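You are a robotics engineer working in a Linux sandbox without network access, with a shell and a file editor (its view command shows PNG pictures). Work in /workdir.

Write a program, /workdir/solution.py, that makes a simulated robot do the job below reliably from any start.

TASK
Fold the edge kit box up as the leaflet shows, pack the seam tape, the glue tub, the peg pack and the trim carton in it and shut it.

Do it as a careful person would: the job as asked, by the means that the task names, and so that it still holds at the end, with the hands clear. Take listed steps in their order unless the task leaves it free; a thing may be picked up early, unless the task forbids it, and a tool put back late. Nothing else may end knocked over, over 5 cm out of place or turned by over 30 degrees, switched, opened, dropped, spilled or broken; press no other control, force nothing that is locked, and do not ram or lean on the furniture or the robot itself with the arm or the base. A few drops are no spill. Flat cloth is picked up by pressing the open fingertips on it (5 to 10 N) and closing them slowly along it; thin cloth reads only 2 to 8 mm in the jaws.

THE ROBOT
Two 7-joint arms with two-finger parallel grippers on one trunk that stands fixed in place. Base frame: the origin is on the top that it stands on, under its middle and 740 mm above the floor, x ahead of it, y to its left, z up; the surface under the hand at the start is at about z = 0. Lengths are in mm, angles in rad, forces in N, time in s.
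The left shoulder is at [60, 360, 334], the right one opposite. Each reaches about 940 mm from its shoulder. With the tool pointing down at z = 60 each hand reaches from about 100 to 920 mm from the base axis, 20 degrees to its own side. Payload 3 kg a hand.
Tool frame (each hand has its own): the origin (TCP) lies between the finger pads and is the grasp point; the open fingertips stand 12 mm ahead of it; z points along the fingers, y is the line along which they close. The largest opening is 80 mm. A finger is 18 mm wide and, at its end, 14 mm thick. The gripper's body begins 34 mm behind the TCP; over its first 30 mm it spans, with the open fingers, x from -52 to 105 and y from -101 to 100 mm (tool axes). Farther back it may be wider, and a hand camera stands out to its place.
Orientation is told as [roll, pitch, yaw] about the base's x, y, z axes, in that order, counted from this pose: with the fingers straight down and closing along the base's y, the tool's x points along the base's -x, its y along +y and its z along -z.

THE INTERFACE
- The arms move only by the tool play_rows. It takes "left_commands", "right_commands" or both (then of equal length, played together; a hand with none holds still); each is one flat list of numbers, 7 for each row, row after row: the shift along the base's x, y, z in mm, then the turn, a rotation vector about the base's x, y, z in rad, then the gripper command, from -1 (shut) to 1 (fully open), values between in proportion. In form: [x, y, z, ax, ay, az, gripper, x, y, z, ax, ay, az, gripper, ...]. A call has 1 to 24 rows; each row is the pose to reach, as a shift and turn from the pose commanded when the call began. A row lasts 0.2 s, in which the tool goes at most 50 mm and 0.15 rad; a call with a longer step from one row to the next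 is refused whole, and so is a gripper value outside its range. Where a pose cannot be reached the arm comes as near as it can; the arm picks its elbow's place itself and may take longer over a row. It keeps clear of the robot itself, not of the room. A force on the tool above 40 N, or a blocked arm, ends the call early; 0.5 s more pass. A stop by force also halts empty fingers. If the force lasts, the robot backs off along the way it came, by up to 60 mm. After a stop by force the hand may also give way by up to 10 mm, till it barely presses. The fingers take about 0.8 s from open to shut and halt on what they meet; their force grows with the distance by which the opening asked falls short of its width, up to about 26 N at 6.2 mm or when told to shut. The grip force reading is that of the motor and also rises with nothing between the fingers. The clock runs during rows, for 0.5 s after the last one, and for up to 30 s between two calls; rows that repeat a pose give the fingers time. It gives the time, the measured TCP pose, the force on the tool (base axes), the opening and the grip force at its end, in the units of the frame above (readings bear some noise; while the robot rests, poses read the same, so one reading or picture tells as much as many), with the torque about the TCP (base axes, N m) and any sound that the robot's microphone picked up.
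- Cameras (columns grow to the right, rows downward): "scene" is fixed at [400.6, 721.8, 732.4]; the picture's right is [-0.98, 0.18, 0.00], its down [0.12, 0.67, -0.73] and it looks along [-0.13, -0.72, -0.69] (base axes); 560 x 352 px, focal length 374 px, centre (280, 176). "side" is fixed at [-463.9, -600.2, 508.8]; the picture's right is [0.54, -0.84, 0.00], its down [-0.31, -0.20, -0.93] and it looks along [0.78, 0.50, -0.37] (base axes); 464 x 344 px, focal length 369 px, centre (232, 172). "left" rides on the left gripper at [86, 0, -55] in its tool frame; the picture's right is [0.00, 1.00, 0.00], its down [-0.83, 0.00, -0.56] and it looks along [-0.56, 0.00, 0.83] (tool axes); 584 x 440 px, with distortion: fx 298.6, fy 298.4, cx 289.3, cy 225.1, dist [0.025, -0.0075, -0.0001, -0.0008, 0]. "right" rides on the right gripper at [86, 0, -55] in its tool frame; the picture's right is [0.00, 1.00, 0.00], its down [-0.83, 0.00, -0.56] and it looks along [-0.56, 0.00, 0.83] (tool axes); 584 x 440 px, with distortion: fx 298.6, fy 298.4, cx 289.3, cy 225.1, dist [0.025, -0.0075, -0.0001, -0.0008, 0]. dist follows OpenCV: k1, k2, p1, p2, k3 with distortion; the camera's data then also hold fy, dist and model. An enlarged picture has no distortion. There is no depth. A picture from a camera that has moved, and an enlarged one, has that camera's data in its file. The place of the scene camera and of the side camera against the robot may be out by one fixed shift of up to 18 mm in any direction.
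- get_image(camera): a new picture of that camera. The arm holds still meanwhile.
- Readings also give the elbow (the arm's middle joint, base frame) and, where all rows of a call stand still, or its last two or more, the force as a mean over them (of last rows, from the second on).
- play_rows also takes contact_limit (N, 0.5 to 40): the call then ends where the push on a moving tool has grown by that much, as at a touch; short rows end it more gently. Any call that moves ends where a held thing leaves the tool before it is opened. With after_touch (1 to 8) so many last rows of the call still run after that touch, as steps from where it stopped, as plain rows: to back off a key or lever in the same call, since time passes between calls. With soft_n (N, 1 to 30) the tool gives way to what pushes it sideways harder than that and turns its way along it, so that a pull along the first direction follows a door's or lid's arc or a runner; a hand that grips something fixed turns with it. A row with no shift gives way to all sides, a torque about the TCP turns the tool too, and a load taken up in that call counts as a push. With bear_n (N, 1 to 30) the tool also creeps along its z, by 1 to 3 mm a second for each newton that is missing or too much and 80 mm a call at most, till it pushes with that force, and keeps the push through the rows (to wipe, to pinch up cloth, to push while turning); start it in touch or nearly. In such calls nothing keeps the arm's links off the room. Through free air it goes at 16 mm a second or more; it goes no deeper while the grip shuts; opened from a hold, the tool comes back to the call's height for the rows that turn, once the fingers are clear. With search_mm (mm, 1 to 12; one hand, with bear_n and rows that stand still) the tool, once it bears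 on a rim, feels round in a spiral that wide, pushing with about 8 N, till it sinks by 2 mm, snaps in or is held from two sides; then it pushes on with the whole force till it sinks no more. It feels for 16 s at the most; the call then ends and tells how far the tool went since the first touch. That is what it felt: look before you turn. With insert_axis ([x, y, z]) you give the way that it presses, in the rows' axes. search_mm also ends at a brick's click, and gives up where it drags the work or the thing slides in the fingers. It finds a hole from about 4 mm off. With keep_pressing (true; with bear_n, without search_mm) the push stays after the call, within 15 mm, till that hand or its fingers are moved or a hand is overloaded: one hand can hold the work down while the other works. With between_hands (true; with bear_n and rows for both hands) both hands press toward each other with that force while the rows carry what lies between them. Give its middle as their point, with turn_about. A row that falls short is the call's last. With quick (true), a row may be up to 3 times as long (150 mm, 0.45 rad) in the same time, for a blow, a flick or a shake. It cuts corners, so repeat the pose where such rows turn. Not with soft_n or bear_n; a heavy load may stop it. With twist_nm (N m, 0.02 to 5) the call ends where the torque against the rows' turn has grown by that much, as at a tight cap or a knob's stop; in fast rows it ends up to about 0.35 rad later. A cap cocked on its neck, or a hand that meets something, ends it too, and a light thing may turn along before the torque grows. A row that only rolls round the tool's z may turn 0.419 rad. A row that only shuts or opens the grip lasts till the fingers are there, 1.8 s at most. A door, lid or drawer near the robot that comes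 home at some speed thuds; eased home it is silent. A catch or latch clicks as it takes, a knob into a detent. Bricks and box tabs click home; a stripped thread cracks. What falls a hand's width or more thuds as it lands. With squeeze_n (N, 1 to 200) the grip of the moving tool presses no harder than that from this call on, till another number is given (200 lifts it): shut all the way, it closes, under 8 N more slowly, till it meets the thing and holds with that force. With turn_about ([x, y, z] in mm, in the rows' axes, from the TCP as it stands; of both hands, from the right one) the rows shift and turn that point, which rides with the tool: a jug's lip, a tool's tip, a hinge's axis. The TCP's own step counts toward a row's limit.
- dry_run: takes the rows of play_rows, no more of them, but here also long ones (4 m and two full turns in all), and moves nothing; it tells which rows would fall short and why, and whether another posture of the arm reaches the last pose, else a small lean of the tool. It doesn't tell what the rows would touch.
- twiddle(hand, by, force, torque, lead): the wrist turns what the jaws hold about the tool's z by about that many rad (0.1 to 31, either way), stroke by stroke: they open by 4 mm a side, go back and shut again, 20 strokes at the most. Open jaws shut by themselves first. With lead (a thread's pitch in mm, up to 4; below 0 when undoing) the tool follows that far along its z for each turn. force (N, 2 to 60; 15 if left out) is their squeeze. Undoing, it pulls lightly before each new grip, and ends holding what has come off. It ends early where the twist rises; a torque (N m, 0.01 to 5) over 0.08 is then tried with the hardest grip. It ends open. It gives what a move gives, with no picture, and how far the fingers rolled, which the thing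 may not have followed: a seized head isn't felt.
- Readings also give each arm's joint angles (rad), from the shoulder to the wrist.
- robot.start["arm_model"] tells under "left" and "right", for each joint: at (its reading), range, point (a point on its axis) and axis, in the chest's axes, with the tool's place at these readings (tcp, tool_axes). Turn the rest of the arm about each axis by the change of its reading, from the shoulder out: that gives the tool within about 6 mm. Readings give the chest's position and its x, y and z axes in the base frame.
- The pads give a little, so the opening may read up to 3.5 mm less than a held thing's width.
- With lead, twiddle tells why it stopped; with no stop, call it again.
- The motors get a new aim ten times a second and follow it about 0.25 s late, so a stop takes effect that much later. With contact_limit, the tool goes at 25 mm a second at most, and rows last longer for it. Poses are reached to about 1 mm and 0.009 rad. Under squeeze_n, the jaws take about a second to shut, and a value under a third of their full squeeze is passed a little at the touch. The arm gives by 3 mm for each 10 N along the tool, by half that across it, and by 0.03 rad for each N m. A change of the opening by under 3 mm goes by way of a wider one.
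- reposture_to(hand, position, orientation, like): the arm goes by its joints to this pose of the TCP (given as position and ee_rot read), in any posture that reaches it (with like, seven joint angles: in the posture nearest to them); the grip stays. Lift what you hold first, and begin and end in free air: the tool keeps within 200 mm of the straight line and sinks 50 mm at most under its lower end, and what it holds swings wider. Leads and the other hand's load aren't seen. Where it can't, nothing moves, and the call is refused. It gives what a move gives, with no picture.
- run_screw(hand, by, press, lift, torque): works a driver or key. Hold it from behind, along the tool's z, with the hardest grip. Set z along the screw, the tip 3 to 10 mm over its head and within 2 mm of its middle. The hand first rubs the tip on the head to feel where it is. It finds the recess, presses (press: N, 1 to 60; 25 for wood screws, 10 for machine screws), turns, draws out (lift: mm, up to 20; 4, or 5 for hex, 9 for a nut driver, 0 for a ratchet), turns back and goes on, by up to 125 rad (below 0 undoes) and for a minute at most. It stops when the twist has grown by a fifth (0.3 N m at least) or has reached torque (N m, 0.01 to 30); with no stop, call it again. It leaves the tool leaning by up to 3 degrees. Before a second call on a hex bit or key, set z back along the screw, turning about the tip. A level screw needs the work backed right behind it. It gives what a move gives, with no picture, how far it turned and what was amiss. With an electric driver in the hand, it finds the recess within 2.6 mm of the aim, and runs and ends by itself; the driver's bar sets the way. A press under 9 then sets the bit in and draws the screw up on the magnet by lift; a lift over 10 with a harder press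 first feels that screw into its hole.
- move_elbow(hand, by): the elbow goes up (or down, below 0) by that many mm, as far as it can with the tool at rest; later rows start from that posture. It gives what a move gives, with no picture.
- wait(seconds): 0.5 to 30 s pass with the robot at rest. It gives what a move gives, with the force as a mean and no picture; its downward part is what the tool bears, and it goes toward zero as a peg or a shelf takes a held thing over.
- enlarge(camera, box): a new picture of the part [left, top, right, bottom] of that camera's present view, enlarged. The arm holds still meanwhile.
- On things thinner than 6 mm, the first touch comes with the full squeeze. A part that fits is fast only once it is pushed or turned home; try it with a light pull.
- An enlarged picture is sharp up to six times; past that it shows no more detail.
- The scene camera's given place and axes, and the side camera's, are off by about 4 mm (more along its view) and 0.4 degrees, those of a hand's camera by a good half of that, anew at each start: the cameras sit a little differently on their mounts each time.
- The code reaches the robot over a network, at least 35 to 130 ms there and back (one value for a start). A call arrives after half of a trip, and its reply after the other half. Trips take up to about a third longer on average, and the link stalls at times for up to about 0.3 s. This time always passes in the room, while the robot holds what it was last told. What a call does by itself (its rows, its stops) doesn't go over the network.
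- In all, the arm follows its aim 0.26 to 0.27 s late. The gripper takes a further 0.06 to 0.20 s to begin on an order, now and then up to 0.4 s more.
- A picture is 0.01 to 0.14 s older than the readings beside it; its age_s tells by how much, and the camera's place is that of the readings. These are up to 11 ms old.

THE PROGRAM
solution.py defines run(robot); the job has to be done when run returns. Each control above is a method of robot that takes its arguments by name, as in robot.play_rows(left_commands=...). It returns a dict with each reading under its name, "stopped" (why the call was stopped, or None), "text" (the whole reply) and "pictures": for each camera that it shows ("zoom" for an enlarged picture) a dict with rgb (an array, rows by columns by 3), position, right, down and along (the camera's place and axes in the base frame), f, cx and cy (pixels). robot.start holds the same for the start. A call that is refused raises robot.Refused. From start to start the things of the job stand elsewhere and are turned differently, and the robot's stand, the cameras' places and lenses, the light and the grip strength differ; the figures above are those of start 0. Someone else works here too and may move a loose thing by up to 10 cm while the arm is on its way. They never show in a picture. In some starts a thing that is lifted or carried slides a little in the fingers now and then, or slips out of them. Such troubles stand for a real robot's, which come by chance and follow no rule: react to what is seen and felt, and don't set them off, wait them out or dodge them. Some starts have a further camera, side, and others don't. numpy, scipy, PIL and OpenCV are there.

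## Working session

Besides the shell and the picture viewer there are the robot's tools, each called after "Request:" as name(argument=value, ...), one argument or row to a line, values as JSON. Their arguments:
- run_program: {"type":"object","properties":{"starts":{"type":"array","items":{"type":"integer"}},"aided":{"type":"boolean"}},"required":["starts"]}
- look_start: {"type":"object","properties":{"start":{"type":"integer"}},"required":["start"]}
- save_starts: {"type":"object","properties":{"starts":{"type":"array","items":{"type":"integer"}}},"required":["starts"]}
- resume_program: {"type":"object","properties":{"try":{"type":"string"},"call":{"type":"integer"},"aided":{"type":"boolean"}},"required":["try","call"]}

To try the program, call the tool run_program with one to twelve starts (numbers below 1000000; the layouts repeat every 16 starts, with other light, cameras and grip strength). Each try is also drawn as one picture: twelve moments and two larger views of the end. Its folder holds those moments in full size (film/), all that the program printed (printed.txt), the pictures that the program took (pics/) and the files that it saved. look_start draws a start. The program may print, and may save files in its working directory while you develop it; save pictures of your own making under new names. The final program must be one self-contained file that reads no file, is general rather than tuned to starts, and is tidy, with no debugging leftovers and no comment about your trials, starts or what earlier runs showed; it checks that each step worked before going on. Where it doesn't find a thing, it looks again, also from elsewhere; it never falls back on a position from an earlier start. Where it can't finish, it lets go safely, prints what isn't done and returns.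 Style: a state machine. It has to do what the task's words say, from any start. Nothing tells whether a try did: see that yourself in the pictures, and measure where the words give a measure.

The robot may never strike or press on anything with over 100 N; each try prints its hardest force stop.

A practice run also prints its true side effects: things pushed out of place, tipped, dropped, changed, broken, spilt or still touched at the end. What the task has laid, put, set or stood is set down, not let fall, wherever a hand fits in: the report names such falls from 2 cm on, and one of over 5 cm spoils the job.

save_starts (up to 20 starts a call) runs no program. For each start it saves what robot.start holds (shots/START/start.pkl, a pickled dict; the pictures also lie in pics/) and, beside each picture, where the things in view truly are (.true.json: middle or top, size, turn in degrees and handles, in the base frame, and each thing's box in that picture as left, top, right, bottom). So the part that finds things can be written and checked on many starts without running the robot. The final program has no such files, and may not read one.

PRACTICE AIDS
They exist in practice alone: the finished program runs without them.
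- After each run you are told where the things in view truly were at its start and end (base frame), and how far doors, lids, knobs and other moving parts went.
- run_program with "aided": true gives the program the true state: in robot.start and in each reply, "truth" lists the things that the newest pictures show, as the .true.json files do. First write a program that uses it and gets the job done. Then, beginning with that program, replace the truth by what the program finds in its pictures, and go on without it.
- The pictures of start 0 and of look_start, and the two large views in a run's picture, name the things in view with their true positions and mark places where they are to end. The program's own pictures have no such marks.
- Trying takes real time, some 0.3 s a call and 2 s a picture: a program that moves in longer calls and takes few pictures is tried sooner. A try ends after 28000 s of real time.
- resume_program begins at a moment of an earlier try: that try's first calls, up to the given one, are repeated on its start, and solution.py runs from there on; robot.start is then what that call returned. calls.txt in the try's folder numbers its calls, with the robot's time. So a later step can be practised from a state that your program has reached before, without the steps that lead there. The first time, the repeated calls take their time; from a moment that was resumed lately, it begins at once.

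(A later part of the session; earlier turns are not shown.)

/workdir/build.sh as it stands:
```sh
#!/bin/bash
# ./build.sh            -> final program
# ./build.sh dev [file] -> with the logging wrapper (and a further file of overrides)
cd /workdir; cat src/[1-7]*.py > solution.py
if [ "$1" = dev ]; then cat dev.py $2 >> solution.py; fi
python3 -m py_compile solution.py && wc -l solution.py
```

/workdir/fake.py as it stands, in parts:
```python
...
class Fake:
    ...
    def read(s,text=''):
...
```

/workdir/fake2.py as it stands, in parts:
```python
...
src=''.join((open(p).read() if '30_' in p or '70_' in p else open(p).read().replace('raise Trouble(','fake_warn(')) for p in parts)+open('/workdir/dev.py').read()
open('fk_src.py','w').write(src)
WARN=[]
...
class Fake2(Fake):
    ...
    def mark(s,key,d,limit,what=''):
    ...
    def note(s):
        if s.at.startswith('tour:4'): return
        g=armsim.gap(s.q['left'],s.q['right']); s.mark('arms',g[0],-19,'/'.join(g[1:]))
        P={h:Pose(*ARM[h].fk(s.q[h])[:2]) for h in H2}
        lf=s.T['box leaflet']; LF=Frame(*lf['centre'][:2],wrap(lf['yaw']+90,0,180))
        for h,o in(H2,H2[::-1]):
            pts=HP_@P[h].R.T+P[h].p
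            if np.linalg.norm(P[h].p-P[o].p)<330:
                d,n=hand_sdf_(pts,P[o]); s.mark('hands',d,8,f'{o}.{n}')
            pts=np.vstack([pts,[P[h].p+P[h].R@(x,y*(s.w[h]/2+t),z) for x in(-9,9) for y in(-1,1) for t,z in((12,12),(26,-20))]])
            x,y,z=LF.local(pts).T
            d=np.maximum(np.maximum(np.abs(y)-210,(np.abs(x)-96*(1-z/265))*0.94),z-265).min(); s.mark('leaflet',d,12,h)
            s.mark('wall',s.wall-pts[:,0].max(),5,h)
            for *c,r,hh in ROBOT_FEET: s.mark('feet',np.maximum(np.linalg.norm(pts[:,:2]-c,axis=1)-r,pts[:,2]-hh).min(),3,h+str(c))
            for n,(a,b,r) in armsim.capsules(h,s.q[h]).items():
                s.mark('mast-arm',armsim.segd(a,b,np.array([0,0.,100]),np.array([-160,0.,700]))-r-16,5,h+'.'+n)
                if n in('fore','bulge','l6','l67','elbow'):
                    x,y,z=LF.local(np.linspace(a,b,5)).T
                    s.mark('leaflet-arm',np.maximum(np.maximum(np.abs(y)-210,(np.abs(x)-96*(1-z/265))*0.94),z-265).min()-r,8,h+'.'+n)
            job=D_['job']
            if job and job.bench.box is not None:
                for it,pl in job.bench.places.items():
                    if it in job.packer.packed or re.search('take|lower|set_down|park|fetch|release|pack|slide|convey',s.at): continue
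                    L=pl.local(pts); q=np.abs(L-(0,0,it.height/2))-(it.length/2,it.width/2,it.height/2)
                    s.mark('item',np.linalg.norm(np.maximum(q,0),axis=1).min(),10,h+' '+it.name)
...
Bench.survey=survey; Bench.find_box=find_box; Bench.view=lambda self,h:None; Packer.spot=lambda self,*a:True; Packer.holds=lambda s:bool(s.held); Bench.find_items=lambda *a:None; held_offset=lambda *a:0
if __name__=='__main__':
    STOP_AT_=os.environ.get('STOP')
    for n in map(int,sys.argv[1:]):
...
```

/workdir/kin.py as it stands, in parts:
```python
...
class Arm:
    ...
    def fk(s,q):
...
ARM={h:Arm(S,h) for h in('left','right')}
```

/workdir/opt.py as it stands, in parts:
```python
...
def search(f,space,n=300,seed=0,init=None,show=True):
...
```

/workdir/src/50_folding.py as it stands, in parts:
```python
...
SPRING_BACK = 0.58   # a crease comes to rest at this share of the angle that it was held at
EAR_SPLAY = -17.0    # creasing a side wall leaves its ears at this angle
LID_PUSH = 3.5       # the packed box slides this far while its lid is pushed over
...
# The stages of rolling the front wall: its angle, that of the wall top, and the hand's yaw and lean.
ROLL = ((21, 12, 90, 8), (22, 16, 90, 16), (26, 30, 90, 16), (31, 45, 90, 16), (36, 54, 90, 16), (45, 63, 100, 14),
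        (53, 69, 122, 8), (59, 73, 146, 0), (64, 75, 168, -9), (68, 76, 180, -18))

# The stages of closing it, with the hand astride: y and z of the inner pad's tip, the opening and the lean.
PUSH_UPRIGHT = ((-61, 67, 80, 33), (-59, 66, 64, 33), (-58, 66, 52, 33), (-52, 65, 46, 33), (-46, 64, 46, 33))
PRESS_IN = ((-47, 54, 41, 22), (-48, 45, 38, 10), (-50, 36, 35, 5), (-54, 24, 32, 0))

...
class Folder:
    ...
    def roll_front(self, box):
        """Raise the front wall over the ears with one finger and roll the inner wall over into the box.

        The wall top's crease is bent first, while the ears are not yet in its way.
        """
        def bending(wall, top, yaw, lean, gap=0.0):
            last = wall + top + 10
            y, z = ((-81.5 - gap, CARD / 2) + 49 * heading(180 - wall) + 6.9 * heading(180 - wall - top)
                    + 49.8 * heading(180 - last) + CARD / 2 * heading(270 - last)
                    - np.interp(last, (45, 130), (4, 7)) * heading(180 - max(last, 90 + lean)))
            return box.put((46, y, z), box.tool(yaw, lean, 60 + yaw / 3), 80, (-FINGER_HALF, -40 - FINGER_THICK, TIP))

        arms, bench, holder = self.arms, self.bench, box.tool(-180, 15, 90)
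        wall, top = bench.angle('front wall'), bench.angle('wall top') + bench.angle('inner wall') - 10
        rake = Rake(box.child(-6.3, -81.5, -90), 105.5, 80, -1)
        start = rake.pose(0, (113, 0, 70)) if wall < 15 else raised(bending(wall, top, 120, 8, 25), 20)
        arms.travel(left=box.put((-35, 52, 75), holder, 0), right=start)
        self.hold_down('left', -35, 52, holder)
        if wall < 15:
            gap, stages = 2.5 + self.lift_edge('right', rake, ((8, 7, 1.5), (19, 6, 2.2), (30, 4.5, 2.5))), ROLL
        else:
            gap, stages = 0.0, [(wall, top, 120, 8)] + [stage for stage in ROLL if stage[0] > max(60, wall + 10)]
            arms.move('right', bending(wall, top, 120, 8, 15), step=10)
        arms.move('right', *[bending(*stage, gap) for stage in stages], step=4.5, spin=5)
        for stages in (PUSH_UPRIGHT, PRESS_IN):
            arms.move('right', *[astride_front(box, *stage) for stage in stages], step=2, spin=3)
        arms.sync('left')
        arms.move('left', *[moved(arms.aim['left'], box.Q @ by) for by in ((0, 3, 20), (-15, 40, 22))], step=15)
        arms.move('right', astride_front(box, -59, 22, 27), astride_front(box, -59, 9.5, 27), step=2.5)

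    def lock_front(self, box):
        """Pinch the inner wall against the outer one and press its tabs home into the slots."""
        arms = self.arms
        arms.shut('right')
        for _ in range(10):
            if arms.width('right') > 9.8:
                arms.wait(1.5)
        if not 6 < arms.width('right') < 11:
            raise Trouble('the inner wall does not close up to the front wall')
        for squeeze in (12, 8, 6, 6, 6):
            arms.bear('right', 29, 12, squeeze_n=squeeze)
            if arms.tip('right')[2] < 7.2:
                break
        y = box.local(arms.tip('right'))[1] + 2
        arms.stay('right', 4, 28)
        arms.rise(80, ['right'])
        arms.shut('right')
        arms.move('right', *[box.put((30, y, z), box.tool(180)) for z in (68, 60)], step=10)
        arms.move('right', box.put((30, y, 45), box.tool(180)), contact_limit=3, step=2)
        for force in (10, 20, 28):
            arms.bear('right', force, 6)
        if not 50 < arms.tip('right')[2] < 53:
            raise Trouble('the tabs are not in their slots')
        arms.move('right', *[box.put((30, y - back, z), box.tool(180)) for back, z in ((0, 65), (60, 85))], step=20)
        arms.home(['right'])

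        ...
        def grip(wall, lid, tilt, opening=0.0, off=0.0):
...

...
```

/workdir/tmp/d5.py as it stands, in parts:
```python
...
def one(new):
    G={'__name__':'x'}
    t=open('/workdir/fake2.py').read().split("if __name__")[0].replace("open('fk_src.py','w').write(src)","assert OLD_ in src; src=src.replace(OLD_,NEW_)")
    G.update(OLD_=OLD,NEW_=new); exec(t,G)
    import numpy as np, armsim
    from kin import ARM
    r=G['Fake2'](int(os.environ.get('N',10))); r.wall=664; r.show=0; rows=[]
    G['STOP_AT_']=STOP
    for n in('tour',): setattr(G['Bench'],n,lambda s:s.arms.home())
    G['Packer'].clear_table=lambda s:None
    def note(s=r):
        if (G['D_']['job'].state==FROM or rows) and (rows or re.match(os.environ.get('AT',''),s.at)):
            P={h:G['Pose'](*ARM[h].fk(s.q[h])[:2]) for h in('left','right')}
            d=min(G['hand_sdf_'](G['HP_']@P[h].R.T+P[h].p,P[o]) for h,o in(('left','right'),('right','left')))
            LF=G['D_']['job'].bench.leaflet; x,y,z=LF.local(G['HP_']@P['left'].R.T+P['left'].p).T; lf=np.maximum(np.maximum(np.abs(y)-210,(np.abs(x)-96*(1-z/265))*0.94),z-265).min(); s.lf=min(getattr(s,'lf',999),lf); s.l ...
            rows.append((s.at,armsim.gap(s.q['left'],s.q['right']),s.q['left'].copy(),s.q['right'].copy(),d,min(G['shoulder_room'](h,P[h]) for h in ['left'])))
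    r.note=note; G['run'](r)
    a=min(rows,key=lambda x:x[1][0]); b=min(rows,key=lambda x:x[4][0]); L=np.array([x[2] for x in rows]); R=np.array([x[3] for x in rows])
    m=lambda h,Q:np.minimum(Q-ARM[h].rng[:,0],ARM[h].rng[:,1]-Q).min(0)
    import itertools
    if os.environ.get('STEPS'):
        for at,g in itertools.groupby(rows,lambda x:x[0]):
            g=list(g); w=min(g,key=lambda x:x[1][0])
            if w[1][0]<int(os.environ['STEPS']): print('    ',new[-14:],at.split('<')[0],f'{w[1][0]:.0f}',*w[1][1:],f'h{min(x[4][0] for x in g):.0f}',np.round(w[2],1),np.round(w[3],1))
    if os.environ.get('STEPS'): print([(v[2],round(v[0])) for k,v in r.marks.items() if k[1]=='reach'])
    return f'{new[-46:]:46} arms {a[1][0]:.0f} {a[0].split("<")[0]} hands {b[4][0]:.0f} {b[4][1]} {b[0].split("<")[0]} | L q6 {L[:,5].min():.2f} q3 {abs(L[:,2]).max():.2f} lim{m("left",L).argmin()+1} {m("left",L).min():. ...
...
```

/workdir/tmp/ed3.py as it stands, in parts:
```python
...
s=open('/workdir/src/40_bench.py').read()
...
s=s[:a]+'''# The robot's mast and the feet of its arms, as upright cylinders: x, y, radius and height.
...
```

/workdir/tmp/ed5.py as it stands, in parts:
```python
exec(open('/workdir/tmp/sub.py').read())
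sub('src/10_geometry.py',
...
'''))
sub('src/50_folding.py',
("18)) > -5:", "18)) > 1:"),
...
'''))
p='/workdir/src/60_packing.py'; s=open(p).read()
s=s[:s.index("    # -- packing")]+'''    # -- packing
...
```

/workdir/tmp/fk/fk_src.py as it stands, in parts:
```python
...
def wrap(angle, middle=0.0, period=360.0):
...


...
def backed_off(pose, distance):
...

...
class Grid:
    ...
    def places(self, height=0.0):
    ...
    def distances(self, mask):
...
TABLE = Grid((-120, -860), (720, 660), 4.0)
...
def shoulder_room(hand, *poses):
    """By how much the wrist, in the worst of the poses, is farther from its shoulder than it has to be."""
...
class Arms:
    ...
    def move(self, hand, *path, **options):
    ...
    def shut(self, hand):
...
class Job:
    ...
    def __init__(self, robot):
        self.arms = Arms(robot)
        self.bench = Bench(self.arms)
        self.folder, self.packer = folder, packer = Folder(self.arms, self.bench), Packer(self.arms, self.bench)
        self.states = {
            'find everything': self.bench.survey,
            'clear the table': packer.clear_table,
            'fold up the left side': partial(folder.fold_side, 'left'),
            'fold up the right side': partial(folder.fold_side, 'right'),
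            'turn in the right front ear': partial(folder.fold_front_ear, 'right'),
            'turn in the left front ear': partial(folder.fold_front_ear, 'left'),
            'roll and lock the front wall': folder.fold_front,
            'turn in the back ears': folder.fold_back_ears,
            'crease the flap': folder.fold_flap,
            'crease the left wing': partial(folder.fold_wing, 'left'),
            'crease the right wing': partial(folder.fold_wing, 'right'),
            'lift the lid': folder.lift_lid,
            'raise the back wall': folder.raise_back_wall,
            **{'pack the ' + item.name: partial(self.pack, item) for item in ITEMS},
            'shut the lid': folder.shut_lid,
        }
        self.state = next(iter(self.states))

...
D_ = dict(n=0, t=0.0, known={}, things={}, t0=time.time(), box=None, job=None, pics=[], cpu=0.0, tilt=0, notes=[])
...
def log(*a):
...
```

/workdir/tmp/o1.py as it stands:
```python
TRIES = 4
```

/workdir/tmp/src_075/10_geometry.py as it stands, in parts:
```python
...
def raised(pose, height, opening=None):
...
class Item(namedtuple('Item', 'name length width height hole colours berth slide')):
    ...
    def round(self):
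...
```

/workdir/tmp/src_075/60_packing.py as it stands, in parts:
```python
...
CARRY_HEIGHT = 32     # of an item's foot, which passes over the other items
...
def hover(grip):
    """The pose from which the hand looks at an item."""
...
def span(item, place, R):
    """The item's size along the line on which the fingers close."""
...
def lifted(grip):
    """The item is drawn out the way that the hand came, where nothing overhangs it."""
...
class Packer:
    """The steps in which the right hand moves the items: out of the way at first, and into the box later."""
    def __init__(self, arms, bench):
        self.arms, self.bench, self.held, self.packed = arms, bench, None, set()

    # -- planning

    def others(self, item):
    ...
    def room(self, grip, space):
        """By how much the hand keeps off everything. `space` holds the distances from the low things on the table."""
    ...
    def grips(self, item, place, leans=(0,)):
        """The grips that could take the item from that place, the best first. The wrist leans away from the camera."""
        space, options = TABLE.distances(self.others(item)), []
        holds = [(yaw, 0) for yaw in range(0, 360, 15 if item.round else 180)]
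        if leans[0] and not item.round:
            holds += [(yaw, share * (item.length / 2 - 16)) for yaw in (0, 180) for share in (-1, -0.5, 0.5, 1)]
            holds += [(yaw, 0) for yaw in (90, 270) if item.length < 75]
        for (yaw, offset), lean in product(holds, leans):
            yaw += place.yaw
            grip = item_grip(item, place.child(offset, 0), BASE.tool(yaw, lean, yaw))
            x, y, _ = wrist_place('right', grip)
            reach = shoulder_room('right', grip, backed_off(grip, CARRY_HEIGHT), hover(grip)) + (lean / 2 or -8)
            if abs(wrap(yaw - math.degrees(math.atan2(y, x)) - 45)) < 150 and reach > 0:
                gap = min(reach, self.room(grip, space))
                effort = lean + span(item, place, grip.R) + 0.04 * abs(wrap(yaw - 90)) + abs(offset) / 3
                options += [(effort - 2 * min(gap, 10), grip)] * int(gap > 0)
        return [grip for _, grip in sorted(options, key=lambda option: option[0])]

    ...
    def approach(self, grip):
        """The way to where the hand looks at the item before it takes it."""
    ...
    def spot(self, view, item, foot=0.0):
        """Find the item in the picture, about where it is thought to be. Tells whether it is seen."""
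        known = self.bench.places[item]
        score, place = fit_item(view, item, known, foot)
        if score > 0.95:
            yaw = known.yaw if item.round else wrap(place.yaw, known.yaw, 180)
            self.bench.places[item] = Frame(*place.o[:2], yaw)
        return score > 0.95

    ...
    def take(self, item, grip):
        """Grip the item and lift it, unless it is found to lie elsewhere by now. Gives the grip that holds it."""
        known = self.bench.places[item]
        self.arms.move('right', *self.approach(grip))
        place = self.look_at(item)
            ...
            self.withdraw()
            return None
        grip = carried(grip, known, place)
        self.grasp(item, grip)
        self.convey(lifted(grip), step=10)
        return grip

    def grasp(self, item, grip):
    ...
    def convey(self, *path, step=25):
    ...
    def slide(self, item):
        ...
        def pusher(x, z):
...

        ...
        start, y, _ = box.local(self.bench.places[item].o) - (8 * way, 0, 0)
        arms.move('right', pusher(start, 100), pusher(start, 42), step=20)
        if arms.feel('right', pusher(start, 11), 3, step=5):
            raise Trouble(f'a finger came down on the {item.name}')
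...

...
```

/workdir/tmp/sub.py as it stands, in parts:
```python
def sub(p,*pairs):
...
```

```bash
cd /workdir && cat > tmp/w1.py <<'E'
import sys; sys.path.insert(0,'/workdir')
import numpy as np, math
from kin import ARM
np.set_printoptions(precision=2,suppress=True)
A=ARM['right']; print(A.rng.T)
S=np.array([60,-360,334.])
def show(q):
    x,R,P,Ax=A.fk(np.array(q)); z=R[:,2]; W=x-215*z
    # wrist centre: nearest point of axis 5 to axis 6
    t=np.linalg.lstsq(np.c_[Ax[4],-Ax[5]],P[5]-P[4],rcond=None)[0]; C=P[4]+t[0]*Ax[4]
    print(x.round(0),'lean',round(math.degrees(math.acos(-z[2]))),'toward',round(math.degrees(math.atan2(-z[1],-z[0]))),'bearing',round(math.degrees(math.atan2(W[1]-S[1],W[0]-S[0]))),'room',round(np.linalg.norm(W-S)-290),'centre',round(np.linalg.norm(C-S)),'off',((C-x)@R).round(0),'q',np.array(q))
for run,calls in(('075_start209',(33,35,36,38)),('075_start223',(76,78)),('075_start211',(78,80)),('069_start1',(18,20,21,34,36))):
    for l in open(f'runs/{run}/joints.txt'):
        w=l.split()
        if int(w[0]) in calls: show([float(v) for v in w[-7:]])
E
python3 tmp/w1.py; sed -n 1,40p armsim.py | cut -c1-170
```

```text
[[-2.86 -1.73 -2.86  0.1  -2.86 -0.58 -3.65]
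 [ 2.86  1.73  2.86  3.04  2.86  3.12  2.08]]
[ 159. -589.  133.] lean 14 toward -46 bearing -63 room 8 centre 215 off [  88.    7. -207.] q [-0.79 -0.4  -0.42  3.03 -0.36  0.74 -0.08]
[ 152. -588.  127.] lean 14 toward -46 bearing -64 room 5 centre 214 off [  88.    2. -207.] q [-0.68 -0.41 -0.59  3.03 -0.48  0.74 -0.02]
[ 146. -581.   58.] lean 14 toward -46 bearing -65 room 4 centre 214 off [  88.   -3. -207.] q [ 0.12 -0.09 -1.43  3.03 -0.55  0.39  0.03]
[ 279. -313.  124.] lean 22 toward 46 bearing 21 room 5 centre 214 off [  87.   16. -207.] q [ 0.53 -0.35 -0.27  3.03 -0.37  0.83 -0.18]
[ 270. -327.   57.] lean 22 toward 46 bearing 19 room 2 centre 215 off [  88.    0. -207.] q [ 1.48 -0.1  -1.35  3.03 -0.66  0.55 -0.  ]
[  66. -152.  122.] lean 26 toward 130 bearing 101 room -4 centre 216 off [  88.    2. -207.] q [ 2.4  -0.47 -0.85  3.02 -0.73  1.01 -0.02]
[  72. -160.   90.] lean 26 toward 132 bearing 101 room -11 centre 213 off [  88.   -6. -207.] q [ 2.63 -0.42 -1.16  3.04 -0.91  0.92  0.07]
[ 264. -511.  128.] lean 14 toward 1 bearing -30 room 7 centre 214 off [  84.   25. -207.] q [-0.36 -0.35 -0.28  3.03 -0.38  0.69 -0.29]
[ 255. -510.   48.] lean 14 toward 1 bearing -31 room 9 centre 218 off [  86.   19. -207.] q [-0.15  0.05 -0.52  3.02 -0.46  0.29 -0.22]
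[ 250. -510.   19.] lean 14 toward 1 bearing -32 room 14 centre 223 off [  85.   23. -207.] q [-0.19  0.21 -0.45  3.   -0.38  0.15 -0.26]
[ 167. -578.  123.] lean 22 toward -16 bearing -52 room 13 centre 226 off [  84.   24. -207.] q [-0.58 -0.32 -0.48  3.   -0.57  0.82 -0.28]
[ 150. -577.   46.] lean 22 toward -16 bearing -55 room 15 centre 228 off [  86.   20. -207.] q [-0.6   0.07 -0.52  2.99 -0.64  0.43 -0.23]
import numpy as np, math
from scipy.spatial.transform import Rotation as Rot
from kin import ARM
def track(h,q,p,R,W=np.ones(7),lam=1e-4,sub=1):
    A_=ARM[h]; lo=A_.rng[:,0]; hi=A_.rng[:,1]; q=q.copy()
    for k in range(30):
        x,Q,P,A=A_.fk(q); e=np.r_[(p-x)/1000,0.3*Rot.from_matrix(R@Q.T).as_rotvec()]
        if np.linalg.norm(e)<1e-4: break
        J=np.vstack([np.cross(A,x-P).T/1000,0.3*A.T]); w=W.copy()
        for _ in range(3):
            dq=w*(J.T@np.linalg.solve((J*w)@J.T+lam*np.eye(6),e)); bad=((q+dq<lo)|(q+dq>hi))&(w>0)
            if not bad.any(): break
            w[bad]=0
        dq*=min(1,0.1/np.abs(dq).max()); q=np.clip(q+dq,lo,hi)
    return q,np.linalg.norm(e)*1000
def capsules(h,q):
    x,R,P,A=ARM[h].fk(q); S=P[1]; E=P[3]; u=A[2]*np.sign(A[2]@(E-S))
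    Wc=P[5]+A[5]*((P[4]-P[5])@A[5]); f=A[4]*np.sign(A[4]@(Wc-E)); sd=A[5]*SIDE[h]; z=R[:,2]
    F=x-207*z
    return {'up':(S,S+230*u,62),'elbow':(E-55*A[3],E+55*A[3],60),'fore':(Wc-320*f,Wc-210*f,60),'bulge':(Wc-200*f+70*sd,Wc+85*sd,42),
     'l6':(Wc-20*sd,Wc+60*sd,52),'l67':(Wc,F,48),'l7':(F-50*z,x-125*z,45),'hand':(x-67*z-70*R[:,1],x-67*z+70*R[:,1],31),'cam':(x-62*z+90*R[:,0],x-76*z,15)}
SIDE={'left':-1,'right':1}
def segd(a,b,c,d):
    t=np.linspace(0,1,9)[:,None]; p=a+(b-a)*t; v=d-c; s=np.clip((p-c)@v/(v@v),0,1)[:,None]
    return np.linalg.norm(p-c-s*v,axis=1).min()
def gap(ql,qr,skip=('hand','cam')):
    L=capsules('left',ql); R=capsules('right',qr)
    return min((segd(*a[:2],*b[:2])-a[2]-b[2],n,m) for n,a in L.items() for m,b in R.items() if not(n in skip and m in skip))
```

```bash
cd /workdir && python3 - <<'E'
exec(open('/workdir/tmp/sub.py').read())
sub('src/50_folding.py',("EAR_SPLAY = -17.0 ","EAR_SPLAY = -16.0 "),
("[stage for stage in ROLL if stage[0] > max(60, wall + 10)]","list(ROLL[-2:])"))
sub('src/60_packing.py',
("""            reach = shoulder_room('right', grip, backed_off(grip, CARRY_HEIGHT), hover(grip)) + (lean / 2 or -8)
            if abs(wrap(yaw - math.degrees(math.atan2(y, x)) - 45)) < 150 and reach > 0:
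                gap = min(reach, self.room(grip, space))
                effort = lean + span(item, place, grip.R) + 0.04 * abs(wrap(yaw - 90)) + abs(offset) / 3
                options += [(effort - 2 * min(gap, 10), grip)] * int(gap > 0)
""","""            reach = shoulder_room('right', grip, backed_off(grip, CARRY_HEIGHT), hover(grip))
            if abs(wrap(yaw - math.degrees(math.atan2(y, x)) - 45)) < 150 and reach > (-lean / 2 or 8):
                gap = self.room(grip, space)
                effort = lean + span(item, place, grip.R) + 0.04 * abs(wrap(yaw - 90)) + abs(offset) / 3
                options += [(effort - 2 * min(gap, 10) - 2.5 * min(reach, 18 + 8 * self.misses), grip)] * int(gap > 0)
"""),
("""        self.arms, self.bench, self.held, self.packed = arms, bench, None, set()
""","""        self.arms, self.bench, self.held, self.packed = arms, bench, None, set()
        self.misses = 0     # how many grips in a row did not come about
"""),
("""        known = self.bench.places[item]
        self.arms.move('right', *self.approach(grip))
""","""        known = self.bench.places[item]
        self.misses += 1
        self.arms.move('right', *self.approach(grip))
"""),
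("""        self.grasp(item, grip)
        self.convey(lifted(grip), step=10)
""","""        self.grasp(item, grip)
        self.misses = 0
        self.convey(lifted(grip), step=10)
"""),
("""        arms.move('right', pusher(start, 100), pusher(start, 42), step=20)
""","""        arms.shut('right')
        arms.move('right', pusher(start, 100), pusher(start, 42), step=20)
"""))
sub('fake2.py',("        g=armsim.gap(s.q['left'],s.q['right']);","        if re.search('take|convey',s.at): s.mark('twist',-100*abs(s.q['right'][2])*(s.q['right'][3]>3.0),-55)\n        g=armsim.gap(s.q['left'],s.q['right']);"))
E
cat > tmp/gr.py <<'E'
"""grips chosen while clearing, per layout"""
import sys,os; sys.path.insert(0,'/workdir'); sys.argv=sys.argv[:1]+sys.argv[1:]
G={'__name__':'x'}; exec(open('/workdir/fake2.py').read().split("if __name__")[0].replace("open('fk_src.py','w').write(src)",""),G); globals().update({k:v for k,v in G.items() if k!='__name__'})
G['STOP_AT_']='fold up the left side'
pt=Packer.take
def take(s,item,grip):
    lean=math.degrees(math.acos(min(1,-grip.R[2,2]))); sp=TABLE.distances(s.others(item))
    if lean>1 or shoulder_room('right',grip,hover(grip))<18: OUT.append(f"{item.name[:4]} l{lean:.0f} r{shoulder_room('right', grip, backed_off(grip, CARRY_HEIGHT), hover(grip)):.0f} g{s.room(grip,sp):.0f};")
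    return pt(s,item,grip)
Packer.take=take
for n in map(int,sys.argv[1:]):
    OUT=[]; r=Fake2(n); r.wall=664 if n in(4,8,10) else 712; r.show=0; D_['job']=None; G['run'](r)
    print(n,*OUT,*[f'{k[1]} {v[0]:.0f} {v[2].split("<")[0]};' for k,v in r.marks.items() if k[1] in('twist','reach','feet','item') or v[0]<-8],flush=True)
E
(python3 tmp/gr.py 0 1 2 3 4 5 6 7 > tmp/a.txt 2>&1 & python3 tmp/gr.py 8 9 10 11 12 13 14 15 > tmp/b.txt 2>&1; wait); cat tmp/a.txt tmp/b.txt | cut -c1-260
```

```text
0 glue l22 r22 g49; seam l22 r18 g43; peg  l42 r26 g15; twist -57 take:4; twist -65 grasp:2;
1 seam l14 r20 g40; glue l22 r31 g81;
2 trim l26 r18 g44; glue l36 r37 g23; mast-arm -9 take:4; mast-arm -20 convey:1; mast-arm -11 ; mast-arm -13 lower:6; mast-arm -13 release:1; mast-arm -9 set_down:10;
3 glue l14 r36 g47; peg  l30 r7 g10; twist -66 take:4; feet -0 take:4; feet -3 grasp:2; feet 0 convey:1;
4 peg  l30 r20 g60; trim l30 r27 g27; seam l22 r81 g4;
5 seam l14 r53 g53; glue l42 r21 g12;
6 trim l14 r33 g98; seam l14 r21 g58; peg  l42 r22 g31; twist -60 take:4;
7 glue l0 r15 g53;
8 seam l14 r27 g103; peg  l14 r25 g105; glue l26 r88 g7; trim l36 r34 g6;
9 glue l14 r33 g36; trim l30 r166 g9;
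10 peg  l14 r17 g74; seam l14 r16 g1; trim l42 r21 g20; twist -69 take:4; twist -120 grasp:2; twist -113 convey:1; feet 1 convey:1; twist -108 convey:1;
11 glue l26 r17 g35; twist -63 grasp:2; twist -64 convey:1;
12 peg  l14 r32 g84; glue l14 r31 g69;
13 trim l14 r29 g66; glue l42 r26 g20;
14 peg  l0 r12 g81; seam l30 r19 g26; glue l14 r19 g21; twist -188 grasp:2; twist -61 convey:1;
15 trim l14 r51 g111; glue l22 r17 g44; twist -65 grasp:2; twist -66 convey:1;
```

```bash
cd /workdir && cat R.py | head -30; python3 R.py 075 214 'roll and lock the front wall' 0 "STOP_AT_='turn in the back ears'" "ROWS_PER_CALL=12" "TRIES=1"; python3 R.py 075 212 'roll and lock the front wall' 0 "STOP_AT_='turn in the back ears'" "ROWS_PER_CALL=12" "TRIES=1" ; python3 R.py 075 214 'roll and lock the front wall' 0 "STOP_AT_='turn in the back ears'" "ROWS_PER_CALL=12" "TRIES=1"; tail -4 solution.py | cut -c1-80
```

```text
"""R.py RUN START 'state name' [occurrence] [extra override lines...] : build a dev program that resumes there"""
import sys,pickle,zlib,base64,subprocess
run,start,state=sys.argv[1:4]; k=int(sys.argv[4]) if len(sys.argv)>4 else 0
s=[x for x in pickle.load(open(f'/workdir/runs/{run}_start{start}/snaps.pkl','rb')) if x['state']==state][k]
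open('/workdir/tmp/o2.py','w').write(f"TRIES = 2\nRESUME_ = {base64.b64encode(zlib.compress(pickle.dumps(s)))!r}\n"+'\n'.join(sys.argv[5:])+'\n')
subprocess.run(['/workdir/build.sh','dev','tmp/o2.py']); print('call',s['n'],'t',s['t'])
2065 solution.py
call 201 t 385.6
2065 solution.py
call 247 t 457.0
2065 solution.py
call 201 t 385.6
RESUME_ = b'eJztmm2I3NQax5Od2aatdae+gCsunVFEe1HrqiBi1ayCBlxBvOoHKYs73c2+0HFmnJ11
STOP_AT_='turn in the back ears'
ROWS_PER_CALL=12
TRIES=1
```

Request:
resume_program(
  try="075_start214",
  call=201,
  aided=true,
)

```text
start 214: the program ran to its end; ended at 449 s after 30 calls; force stops 1, the hardest at 41 N; side effects: none; picture: runs/076_start214/film.png
truly, at the start (base frame, mm): edge kit box middle [248.0, -240.0, 2.0], turned 24.0 degrees; seam tape middle [192.0, -581.0, 10.0], turned 39.0 degrees; edge kit box inside top [247.0, -238.0, 3.0], turned 24.0 degrees; glue tub middle [450.0, -432.0, 12.0], turned -145.0 degrees; peg pack middle [79.0, -573.0, 11.0], turned -171.0 degrees; trim carton middle [317.0, -471.0, 10.0], turned -146.0 degrees; box leaflet middle [600.0, -224.0, 133.0], turned -91.0 degrees; edge kit box right side middle [350.0, -195.0, 2.0], turned to 0.0 degrees (shut 90.0, open 0.0); edge kit box right back ear middle [307.0, -98.0, 2.0], turned to 0.0 degrees (shut 90.0, open 0.0); edge kit box right front ear middle [393.0, -293.0, 2.0], turned to -0.0 degrees (shut 90.0, open 0.0); edge kit box right lid wing middle [255.0, -6.0, 2.0], turned to 0.0 degrees (shut 90.0, open 0.0)
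truly, at the end (base frame, mm): edge kit box middle [259.0, 10.0, 2.0], turned 31.0 degrees; seam tape middle [250.0, -604.0, 10.0], turned 39.0 degrees; edge kit box inside top [258.0, 12.0, 3.0], turned 31.0 degrees; glue tub middle [450.0, -432.0, 12.0], turned -145.0 degrees; peg pack middle [375.0, -612.0, 11.0], turned -171.0 degrees; trim carton middle [339.0, -497.0, 10.0], turned -145.0 degrees; edge kit box inner wall middle [325.0, -100.0, 57.0], turned to -0.7 degrees (shut 90.0, open 0.0); edge kit box right back ear middle [288.0, 150.0, 25.0], turned to -16.6 degrees (shut 90.0, open 0.0); edge kit box wall top middle [323.0, -96.0, 30.0], turned to 49.8 degrees (shut 90.0, open 0.0); edge kit box left front ear middle [249.0, -92.0, 30.0], turned to 81.5 degrees (shut 90.0, open 0.0); edge kit box right side middle [335.0, 57.0, 26.0], turned to 82.5 degrees (shut 90.0, open 0.0); edge kit box front wall middle [312.0, -78.0, 14.0], turned to 31.2 degrees (shut 90.0, open 0.0); edge kit box right front ear middle [354.0, -29.0, 30.0], turned to 81.5 degrees (shut 90.0, open 0.0); edge kit box right lid wing middle [236.0, 242.0, 2.0], turned to 0.0 degrees (shut 90.0, open 0.0); edge kit box back wall middle [204.0, 101.0, 2.0], turned to 0.0 degrees (shut 90.0, open 0.0); edge kit box left side middle [182.0, -36.0, 26.0], turned to 82.3 degrees (shut 90.0, open 0.0)
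truly, parts that move: edge kit box right side turns from 90 (shut) to 0 (open) degrees: 0 at the start, 0 to 148.9 on the way, 82.5 at the end; edge kit box right back ear turns from 90 (shut) to 0 (open) degrees: 0 at the start, -36.8 to 0.1 on the way, -16.6 at the end; edge kit box right front ear turns from 90 (shut) to 0 (open) degrees: -0 at the start, -36.9 to 141.4 on the way, 81.5 at the end; edge kit box right lid wing turns from 90 (shut) to 0 (open) degrees: 0 at the start, 0 to 0.1 on the way, 0 at the end; edge kit box front wall turns from 90 (shut) to 0 (open) degrees: -0 at the start, -0 to 62.5 on the way, 31.2 at the end; edge kit box wall top turns from 90 (shut) to 0 (open) degrees: -0 at the start, -0 to 96.7 on the way, 49.8 at the end; edge kit box inner wall turns from 90 (shut) to 0 (open) degrees: 0 at the start, -1.3 to 14.3 on the way, -0.7 at the end; edge kit box left front ear turns from 90 (shut) to 0 (open) degrees: -0 at the start, -30.5 to 141.3 on the way, 81.5 at the end
Could not roll and lock the front wall: stopped in row 11 (right hand): the force on the tool passed its limit at 41 N (the readings are from after the stop); the commanded pose is now the measured one.
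Not done: roll and lock the front wall, turn in the back ears, crease the flap, crease the left wing, crease the right wing, lift the lid, raise the back wall, pack the seam tape, pack the glue tub, pack the peg pack, pack the trim carton, shut the lid.
```

```bash
cd /workdir; cat > RL.sh <<'E'
#!/bin/bash
# ./RL.sh RUN START : the roll, compactly
grep -E "lift_edge:22|roll_front:2[0-9]|roll_front:3|lock_front|TROUBLE" runs/$1_start$2/log.txt | sed -E -e 's/ L\([^)]*\)( F\([^)]*\))? w0\.[0-9]//' -e 's/<[a-z_]*:[0-9]*//' -e 's/ t[0-9]+ / /' -e 's/ q[lr]\([^)]*\)//g' -e 's/^[0-9]+ [a-z_]*//' -e 's/ \([0-9.]+,[-0-9.]+,[-0-9.]+\)//' | cut -c1-${W:-130}
E
chmod +x RL.sh; ./RL.sh 076 214
```

```text
:22   R(-7.5,-196.3,12.6) F(-0.5,-5.1,0.6) w79.8 | IW=3 WT=3 FW=5
:22   R(-7.6,-191.3,32.4) F(-1.1,-4.9,0.3) w79.8 | IW=7 WT=8 FW=11
:22   R(-8.2,-184.5,50.9) w79.9 | IW=9 WT=10 FW=20
:23   R(-7.8,-145.0,77.7) F(-0.8,-2.5,1.9) w79.8 | IW=14 WT=46 FW=23
:23   R(6.5,-115.6,83.4) F(-0.7,-1.1,1.7) w79.5 | IW=11 WT=75 FW=47 LS=85 RFE=82 RS=85
:23   R(48.0,-110.9,60.6) F(0.2,-1.3,2.0) w79.6 | IW=9 WT=93
:23   R(52.7,-107.8,56.4) F(-0.4,-1.4,1.0) w79.6 | WT=97 FW=46
:25   R(53.6,-94.3,51.8) F(0.6,-11.0,7.7) w66.0 | IW=-1 WT=61 FW=36
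:25   R(53.3,-80.5,64.7) F(1.3,-3.2,4.4) w46.9 | RFE=84 WT=63 FW=62 LS=82 RS=82 LFE=84 STOP stopped in row 11 (right hand): the fo
*** TROUBLE in roll and lock the front wall: stopped in row 11 (right hand): the force on the tool passed its limit at 41 N (the r
```

```bash
cd /workdir && python3 - <<'E'
exec(open('/workdir/tmp/sub.py').read())
sub('src/50_folding.py',
("""(36, 54, 90, 16), (45, 63, 100, 14),
        (53, 69, 122, 8), (59, 73, 146, 0), (64, 75, 168, -9), (68, 76, 180, -18))""",
"""(36, 54, 90, 16), (38, 62, 125, 10),
        (54, 70, 125, 8), (68, 72, 125, 4), (80, 68, 125, 0), (78, 70, 155, -8), (76, 72, 180, -18))"""))
E
STEPS=30 AT=roll_front python3 tmp/d5.py 'roll and lock the front wall' 'turn in the back ears' 'box.tool(180, lean, -85)' | grep -v "lock_front:\(3\|14\|15\|16\|17\|19\|2[0-9]\)\|roll_front:\(1[0-9]\)\|lift_edge\|hold_down\|look:2 " | cut -c1-190; python3 R.py 075 214 'roll and lock the front wall' 0 "STOP_AT_='turn in the back ears'" "ROWS_PER_CALL=8" "TRIES=1"
```

```text
[('look:2<fold_front_ear:6', -40)]
box.tool(180, lean, -85)                       arms 49 roll_front:25 hands 12 body roll_front:23 | L q6 -0.41 q3 0.51 lim4 0.01 room -0 | R q6 -0.04 lim7 0.01 err 40 leaf 119 low 23
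2065 solution.py
call 201 t 385.6
```

Request:
resume_program(
  try="075_start214",
  call=201,
  aided=true,
)

```text
start 214: the program ran to its end; ended at 493 s after 62 calls; force stops 0; side effects: none; picture: runs/077_start214/film.png
truly, at the start (base frame, mm): edge kit box middle [248.0, -240.0, 2.0], turned 24.0 degrees; seam tape middle [192.0, -581.0, 10.0], turned 39.0 degrees; edge kit box inside top [247.0, -238.0, 3.0], turned 24.0 degrees; glue tub middle [450.0, -432.0, 12.0], turned -145.0 degrees; peg pack middle [79.0, -573.0, 11.0], turned -171.0 degrees; trim carton middle [317.0, -471.0, 10.0], turned -146.0 degrees; box leaflet middle [600.0, -224.0, 133.0], turned -91.0 degrees; edge kit box right side middle [350.0, -195.0, 2.0], turned to 0.0 degrees (shut 90.0, open 0.0); edge kit box right back ear middle [307.0, -98.0, 2.0], turned to 0.0 degrees (shut 90.0, open 0.0); edge kit box right front ear middle [393.0, -293.0, 2.0], turned to -0.0 degrees (shut 90.0, open 0.0); edge kit box right lid wing middle [255.0, -6.0, 2.0], turned to 0.0 degrees (shut 90.0, open 0.0)
truly, at the end (base frame, mm): edge kit box middle [269.0, -12.0, 2.0], turned 27.0 degrees; seam tape middle [250.0, -604.0, 10.0], turned 39.0 degrees; edge kit box inside top [268.0, -11.0, 3.0], turned 27.0 degrees; glue tub middle [450.0, -432.0, 12.0], turned -145.0 degrees; peg pack middle [375.0, -612.0, 11.0], turned -171.0 degrees; trim carton middle [339.0, -497.0, 10.0], turned -145.0 degrees; edge kit box wall top middle [305.0, -82.0, 50.0], turned to 92.0 degrees (shut 90.0, open 0.0); edge kit box right back ear middle [305.0, 124.0, 26.0], turned to -16.5 degrees (shut 90.0, open 0.0); edge kit box left front ear middle [254.0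, -108.0, 26.0], turned to 89.6 degrees (shut 90.0, open 0.0); edge kit box front wall middle [307.0, -85.0, 26.0], turned to 89.4 degrees (shut 90.0, open 0.0); edge kit box inner wall middle [303.0, -79.0, 26.0], turned to 87.1 degrees (shut 90.0, open 0.0); edge kit box right front ear middle [356.0, -56.0, 26.0], turned to 89.6 degrees (shut 90.0, open 0.0); edge kit box right lid wing middle [262.0, 221.0, 2.0], turned to 0.0 degrees (shut 90.0, open 0.0); edge kit box right side middle [346.0, 28.0, 26.0], turned to 89.4 degrees (shut 90.0, open 0.0); edge kit box left side middle [192.0, -52.0, 26.0], turned to 89.4 degrees (shut 90.0, open 0.0); edge kit box back wall middle [220.0, 82.0, 2.0], turned to -0.2 degrees (shut 90.0, open 0.0)
truly, parts that move: edge kit box right side turns from 90 (shut) to 0 (open) degrees: 0 at the start, 0 to 90.1 on the way, 89.4 at the end; edge kit box right back ear turns from 90 (shut) to 0 (open) degrees: 0 at the start, -16.6 to 0 on the way, -16.5 at the end; edge kit box right front ear turns from 90 (shut) to 0 (open) degrees: -0 at the start, -0 to 98.5 on the way, 89.6 at the end; edge kit box right lid wing turns from 90 (shut) to 0 (open) degrees: 0 at the start, 0 to 0 on the way, 0 at the end; edge kit box left front ear turns from 90 (shut) to 0 (open) degrees: 81.6 at the start, 81.5 to 98.6 on the way, 89.6 at the end; edge kit box inner wall turns from 90 (shut) to 0 (open) degrees: -0 at the start, -0 to 105.4 on the way, 87.1 at the end; edge kit box wall top turns from 90 (shut) to 0 (open) degrees: -0 at the start, -0 to 97.4 on the way, 92 at the end; edge kit box front wall turns from 90 (shut) to 0 (open) degrees: 0 at the start, 0 to 89.9 on the way, 89.4 at the end
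```

```bash
cd /workdir && ./RL.sh 077 214 | tail -n +4
```

```text
:22   R(-6.2,-183.8,51.7) F(-0.2,-2.1,-0.8) w79.9 | IW=8 WT=10 FW=21
:22   R(-6.1,-183.6,51.6) F(-0.2,-3.6,0.1) w79.6 | 
:23   R(-7.5,-160.4,71.7) F(1.2,-4.7,2.7) w79.6 | IW=14 WT=31 FW=23
:23   R(-7.4,-126.7,82.0) F(-0.7,-2.6,1.4) w80.0 | WT=57 FW=30
:23   R(7.9,-140.5,85.3) F(1.9,-1.9,0.9) w80.0 | IW=12 WT=67 FW=35
:23   R(7.7,-103.1,80.0) F(0.7,-1.0,1.7) w79.9 | IW=10 WT=76 FW=58 LS=84 RFE=84 LFE=84 RS=84
:23   R(18.4,-88.9,68.1) F(0.6,-0.6,2.3) w79.8 | IW=8 FW=75 RFE=87 LFE=87
:23   R(47.4,-97.7,57.6) F(-1.9,-0.9,2.1) w79.9 | 
:23   R(52.3,-99.2,55.2) F(-0.4,0.2,2.8) w80.0 | 
:25   R(53.1,-91.1,47.4) F(-1.6,0.3,3.3) w63.9 | WT=79 FW=70 LFE=86
:25   R(54.0,-76.5,52.5) F(0.6,-1.2,1.2) w46.0 | RFE=88 WT=76 FW=77 LFE=88
:25   R(53.3,-65.3,51.8) F(2.2,-2.1,1.2) w46.0 | RFE=98 WT=70 FW=88 LFE=99
:25   R(54.6,-67.2,41.2) F(-1.6,-0.5,3.3) w36.5 | RFE=89 WT=95 IW=14 FW=87 LS=90 RS=90 LFE=89
:25   R(54.7,-69.0,26.6) F(0.1,2.3,4.2) w32.6 | IW=41 WT=97 FW=88
:25   R(54.2,-69.0,25.8) F(1.0,2.5,2.7) w32.6 | 
:27   R(54.6,-68.2,25.3) F(0.0,0.4,3.6) w32.1 | 
:28   R(55.5,-69.7,22.0) F(0.7,-0.1,-0.8) w28.8 | IW=51 tilt1 STOP stopped in row 4 (right hand): the held thing left the tool; th
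:28   R(56.0,-69.5,14.2) w28.4 | IW=57 STOP stopped in row 6 (right hand): the held thing left the tool; the commanded pose is now
:28   R(55.9,-69.6,10.9) F(-0.0,-1.1,5.1) w27.7 | IW=58
:3   R(56.0,-73.5,11.1) F(0.1,-1.6,5.5) w19.0 | IW=86 WT=80 LS=89
:6 wait  R(55.6,-78.6,10.6) F(-0.3,-1.9,5.8) w9.0 | IW=105 WT=75
:10   R(56.1,-78.5,6.3) F(-5.0,-1.3,24.5) w9.3 | IW=94 WT=86 heard: click, click
:10   R(56.0,-78.7,6.0) F(-3.4,3.4,27.3) w9.4 | IW=92 WT=89
:14   R(55.9,-78.8,6.2) F(-0.2,-0.2,1.4) w28.3 | IW=90
:15   R(54.3,-79.5,56.4) w28.3 | 
:16   R(54.4,-79.5,56.3) w0.1 | 
:17   R(32.2,-75.6,60.1) w0.1 | 
:18   R(31.8,-75.1,52.5) F(0.8,-1.1,0.4) w0.1 |  touch
:20   R(31.6,-75.2,52.3) F(-3.1,-0.3,9.5) w0.1 | 
:20   R(31.8,-75.2,52.1) F(-4.4,0.4,19.5) w0.1 | 
:20   R(31.9,-75.1,51.7) F(-6.1,-0.2,27.2) w0.1 | WT=92 IW=87
:23   R(30.8,-135.7,75.4) w0.1 | 
:24   R(29.5,-135.6,108.4) w0.1 | 
:24   R(1.2,-146.1,171.1) w79.8 | 
:24   R(-32.4,-158.0,239.2) w79.8 | 
:24   R(-36.8,-160.2,247.9) F(-0.7,0.5,-0.8) w79.8 | 
:24 reposture_to  R(-36.1,-159.0,247.9) F(0.3,0.1,-1.0) w79.8 | 
```

```bash
cd /workdir && python3 - <<'E'
exec(open('/workdir/tmp/sub.py').read())
sub('src/50_folding.py',
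("""PUSH_UPRIGHT = ((-61, 67, 80, 33), (-59, 66, 64, 33), (-58, 66, 52, 33), (-52, 65, 46, 33), (-46, 64, 46, 33))
PRESS_IN = ((-47, 54, 41, 22),""","""PUSH_UPRIGHT = ((-58, 67, 80, 33), (-56, 68, 62, 36), (-55, 69, 50, 38), (-50, 71, 50, 38), (-45.3, 72.5, 50, 38))
PRESS_IN = ((-46, 64, 46, 31), (-47, 54, 41, 22),"""),
("""[(wall, top, 120, 8)] + list(ROLL[-2:])""","""[(wall, top, 125, 8), *ROLL[-4:]]"""),
("raised(bending(wall, top, 120, 8, 25), 20)","raised(bending(wall, top, 125, 8, 25), 20)"),
("bending(wall, top, 120, 8, 15)","bending(wall, top, 125, 8, 15)"),
("""        The wall top's crease is bent first, while the ears are not yet in its way.
""","""        The wall top's crease is bent first, while the ears are not yet in its way. The finger drags the wall up
        by friction, which it loses when it twists, so the hand turns only before and after that.
"""))
E
STEPS=30 AT=roll_front python3 tmp/d5.py 'roll and lock the front wall' 'turn in the back ears' 'box.tool(180, lean, -85)' | tail -2 | cut -c1-190; ./build.sh dev tmp/o1.py; rm -rf tmp/src_078; cp -r src tmp/src_078
```

```text
[('look:2<fold_front_ear:6', -40)]
box.tool(180, lean, -85)                       arms 51 roll_front:26 hands 12 body roll_front:24 | L q6 -0.41 q3 0.51 lim4 0.01 room -0 | R q6 -0.04 lim7 0.00 err 40 leaf 119 low 23
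2062 solution.py
```

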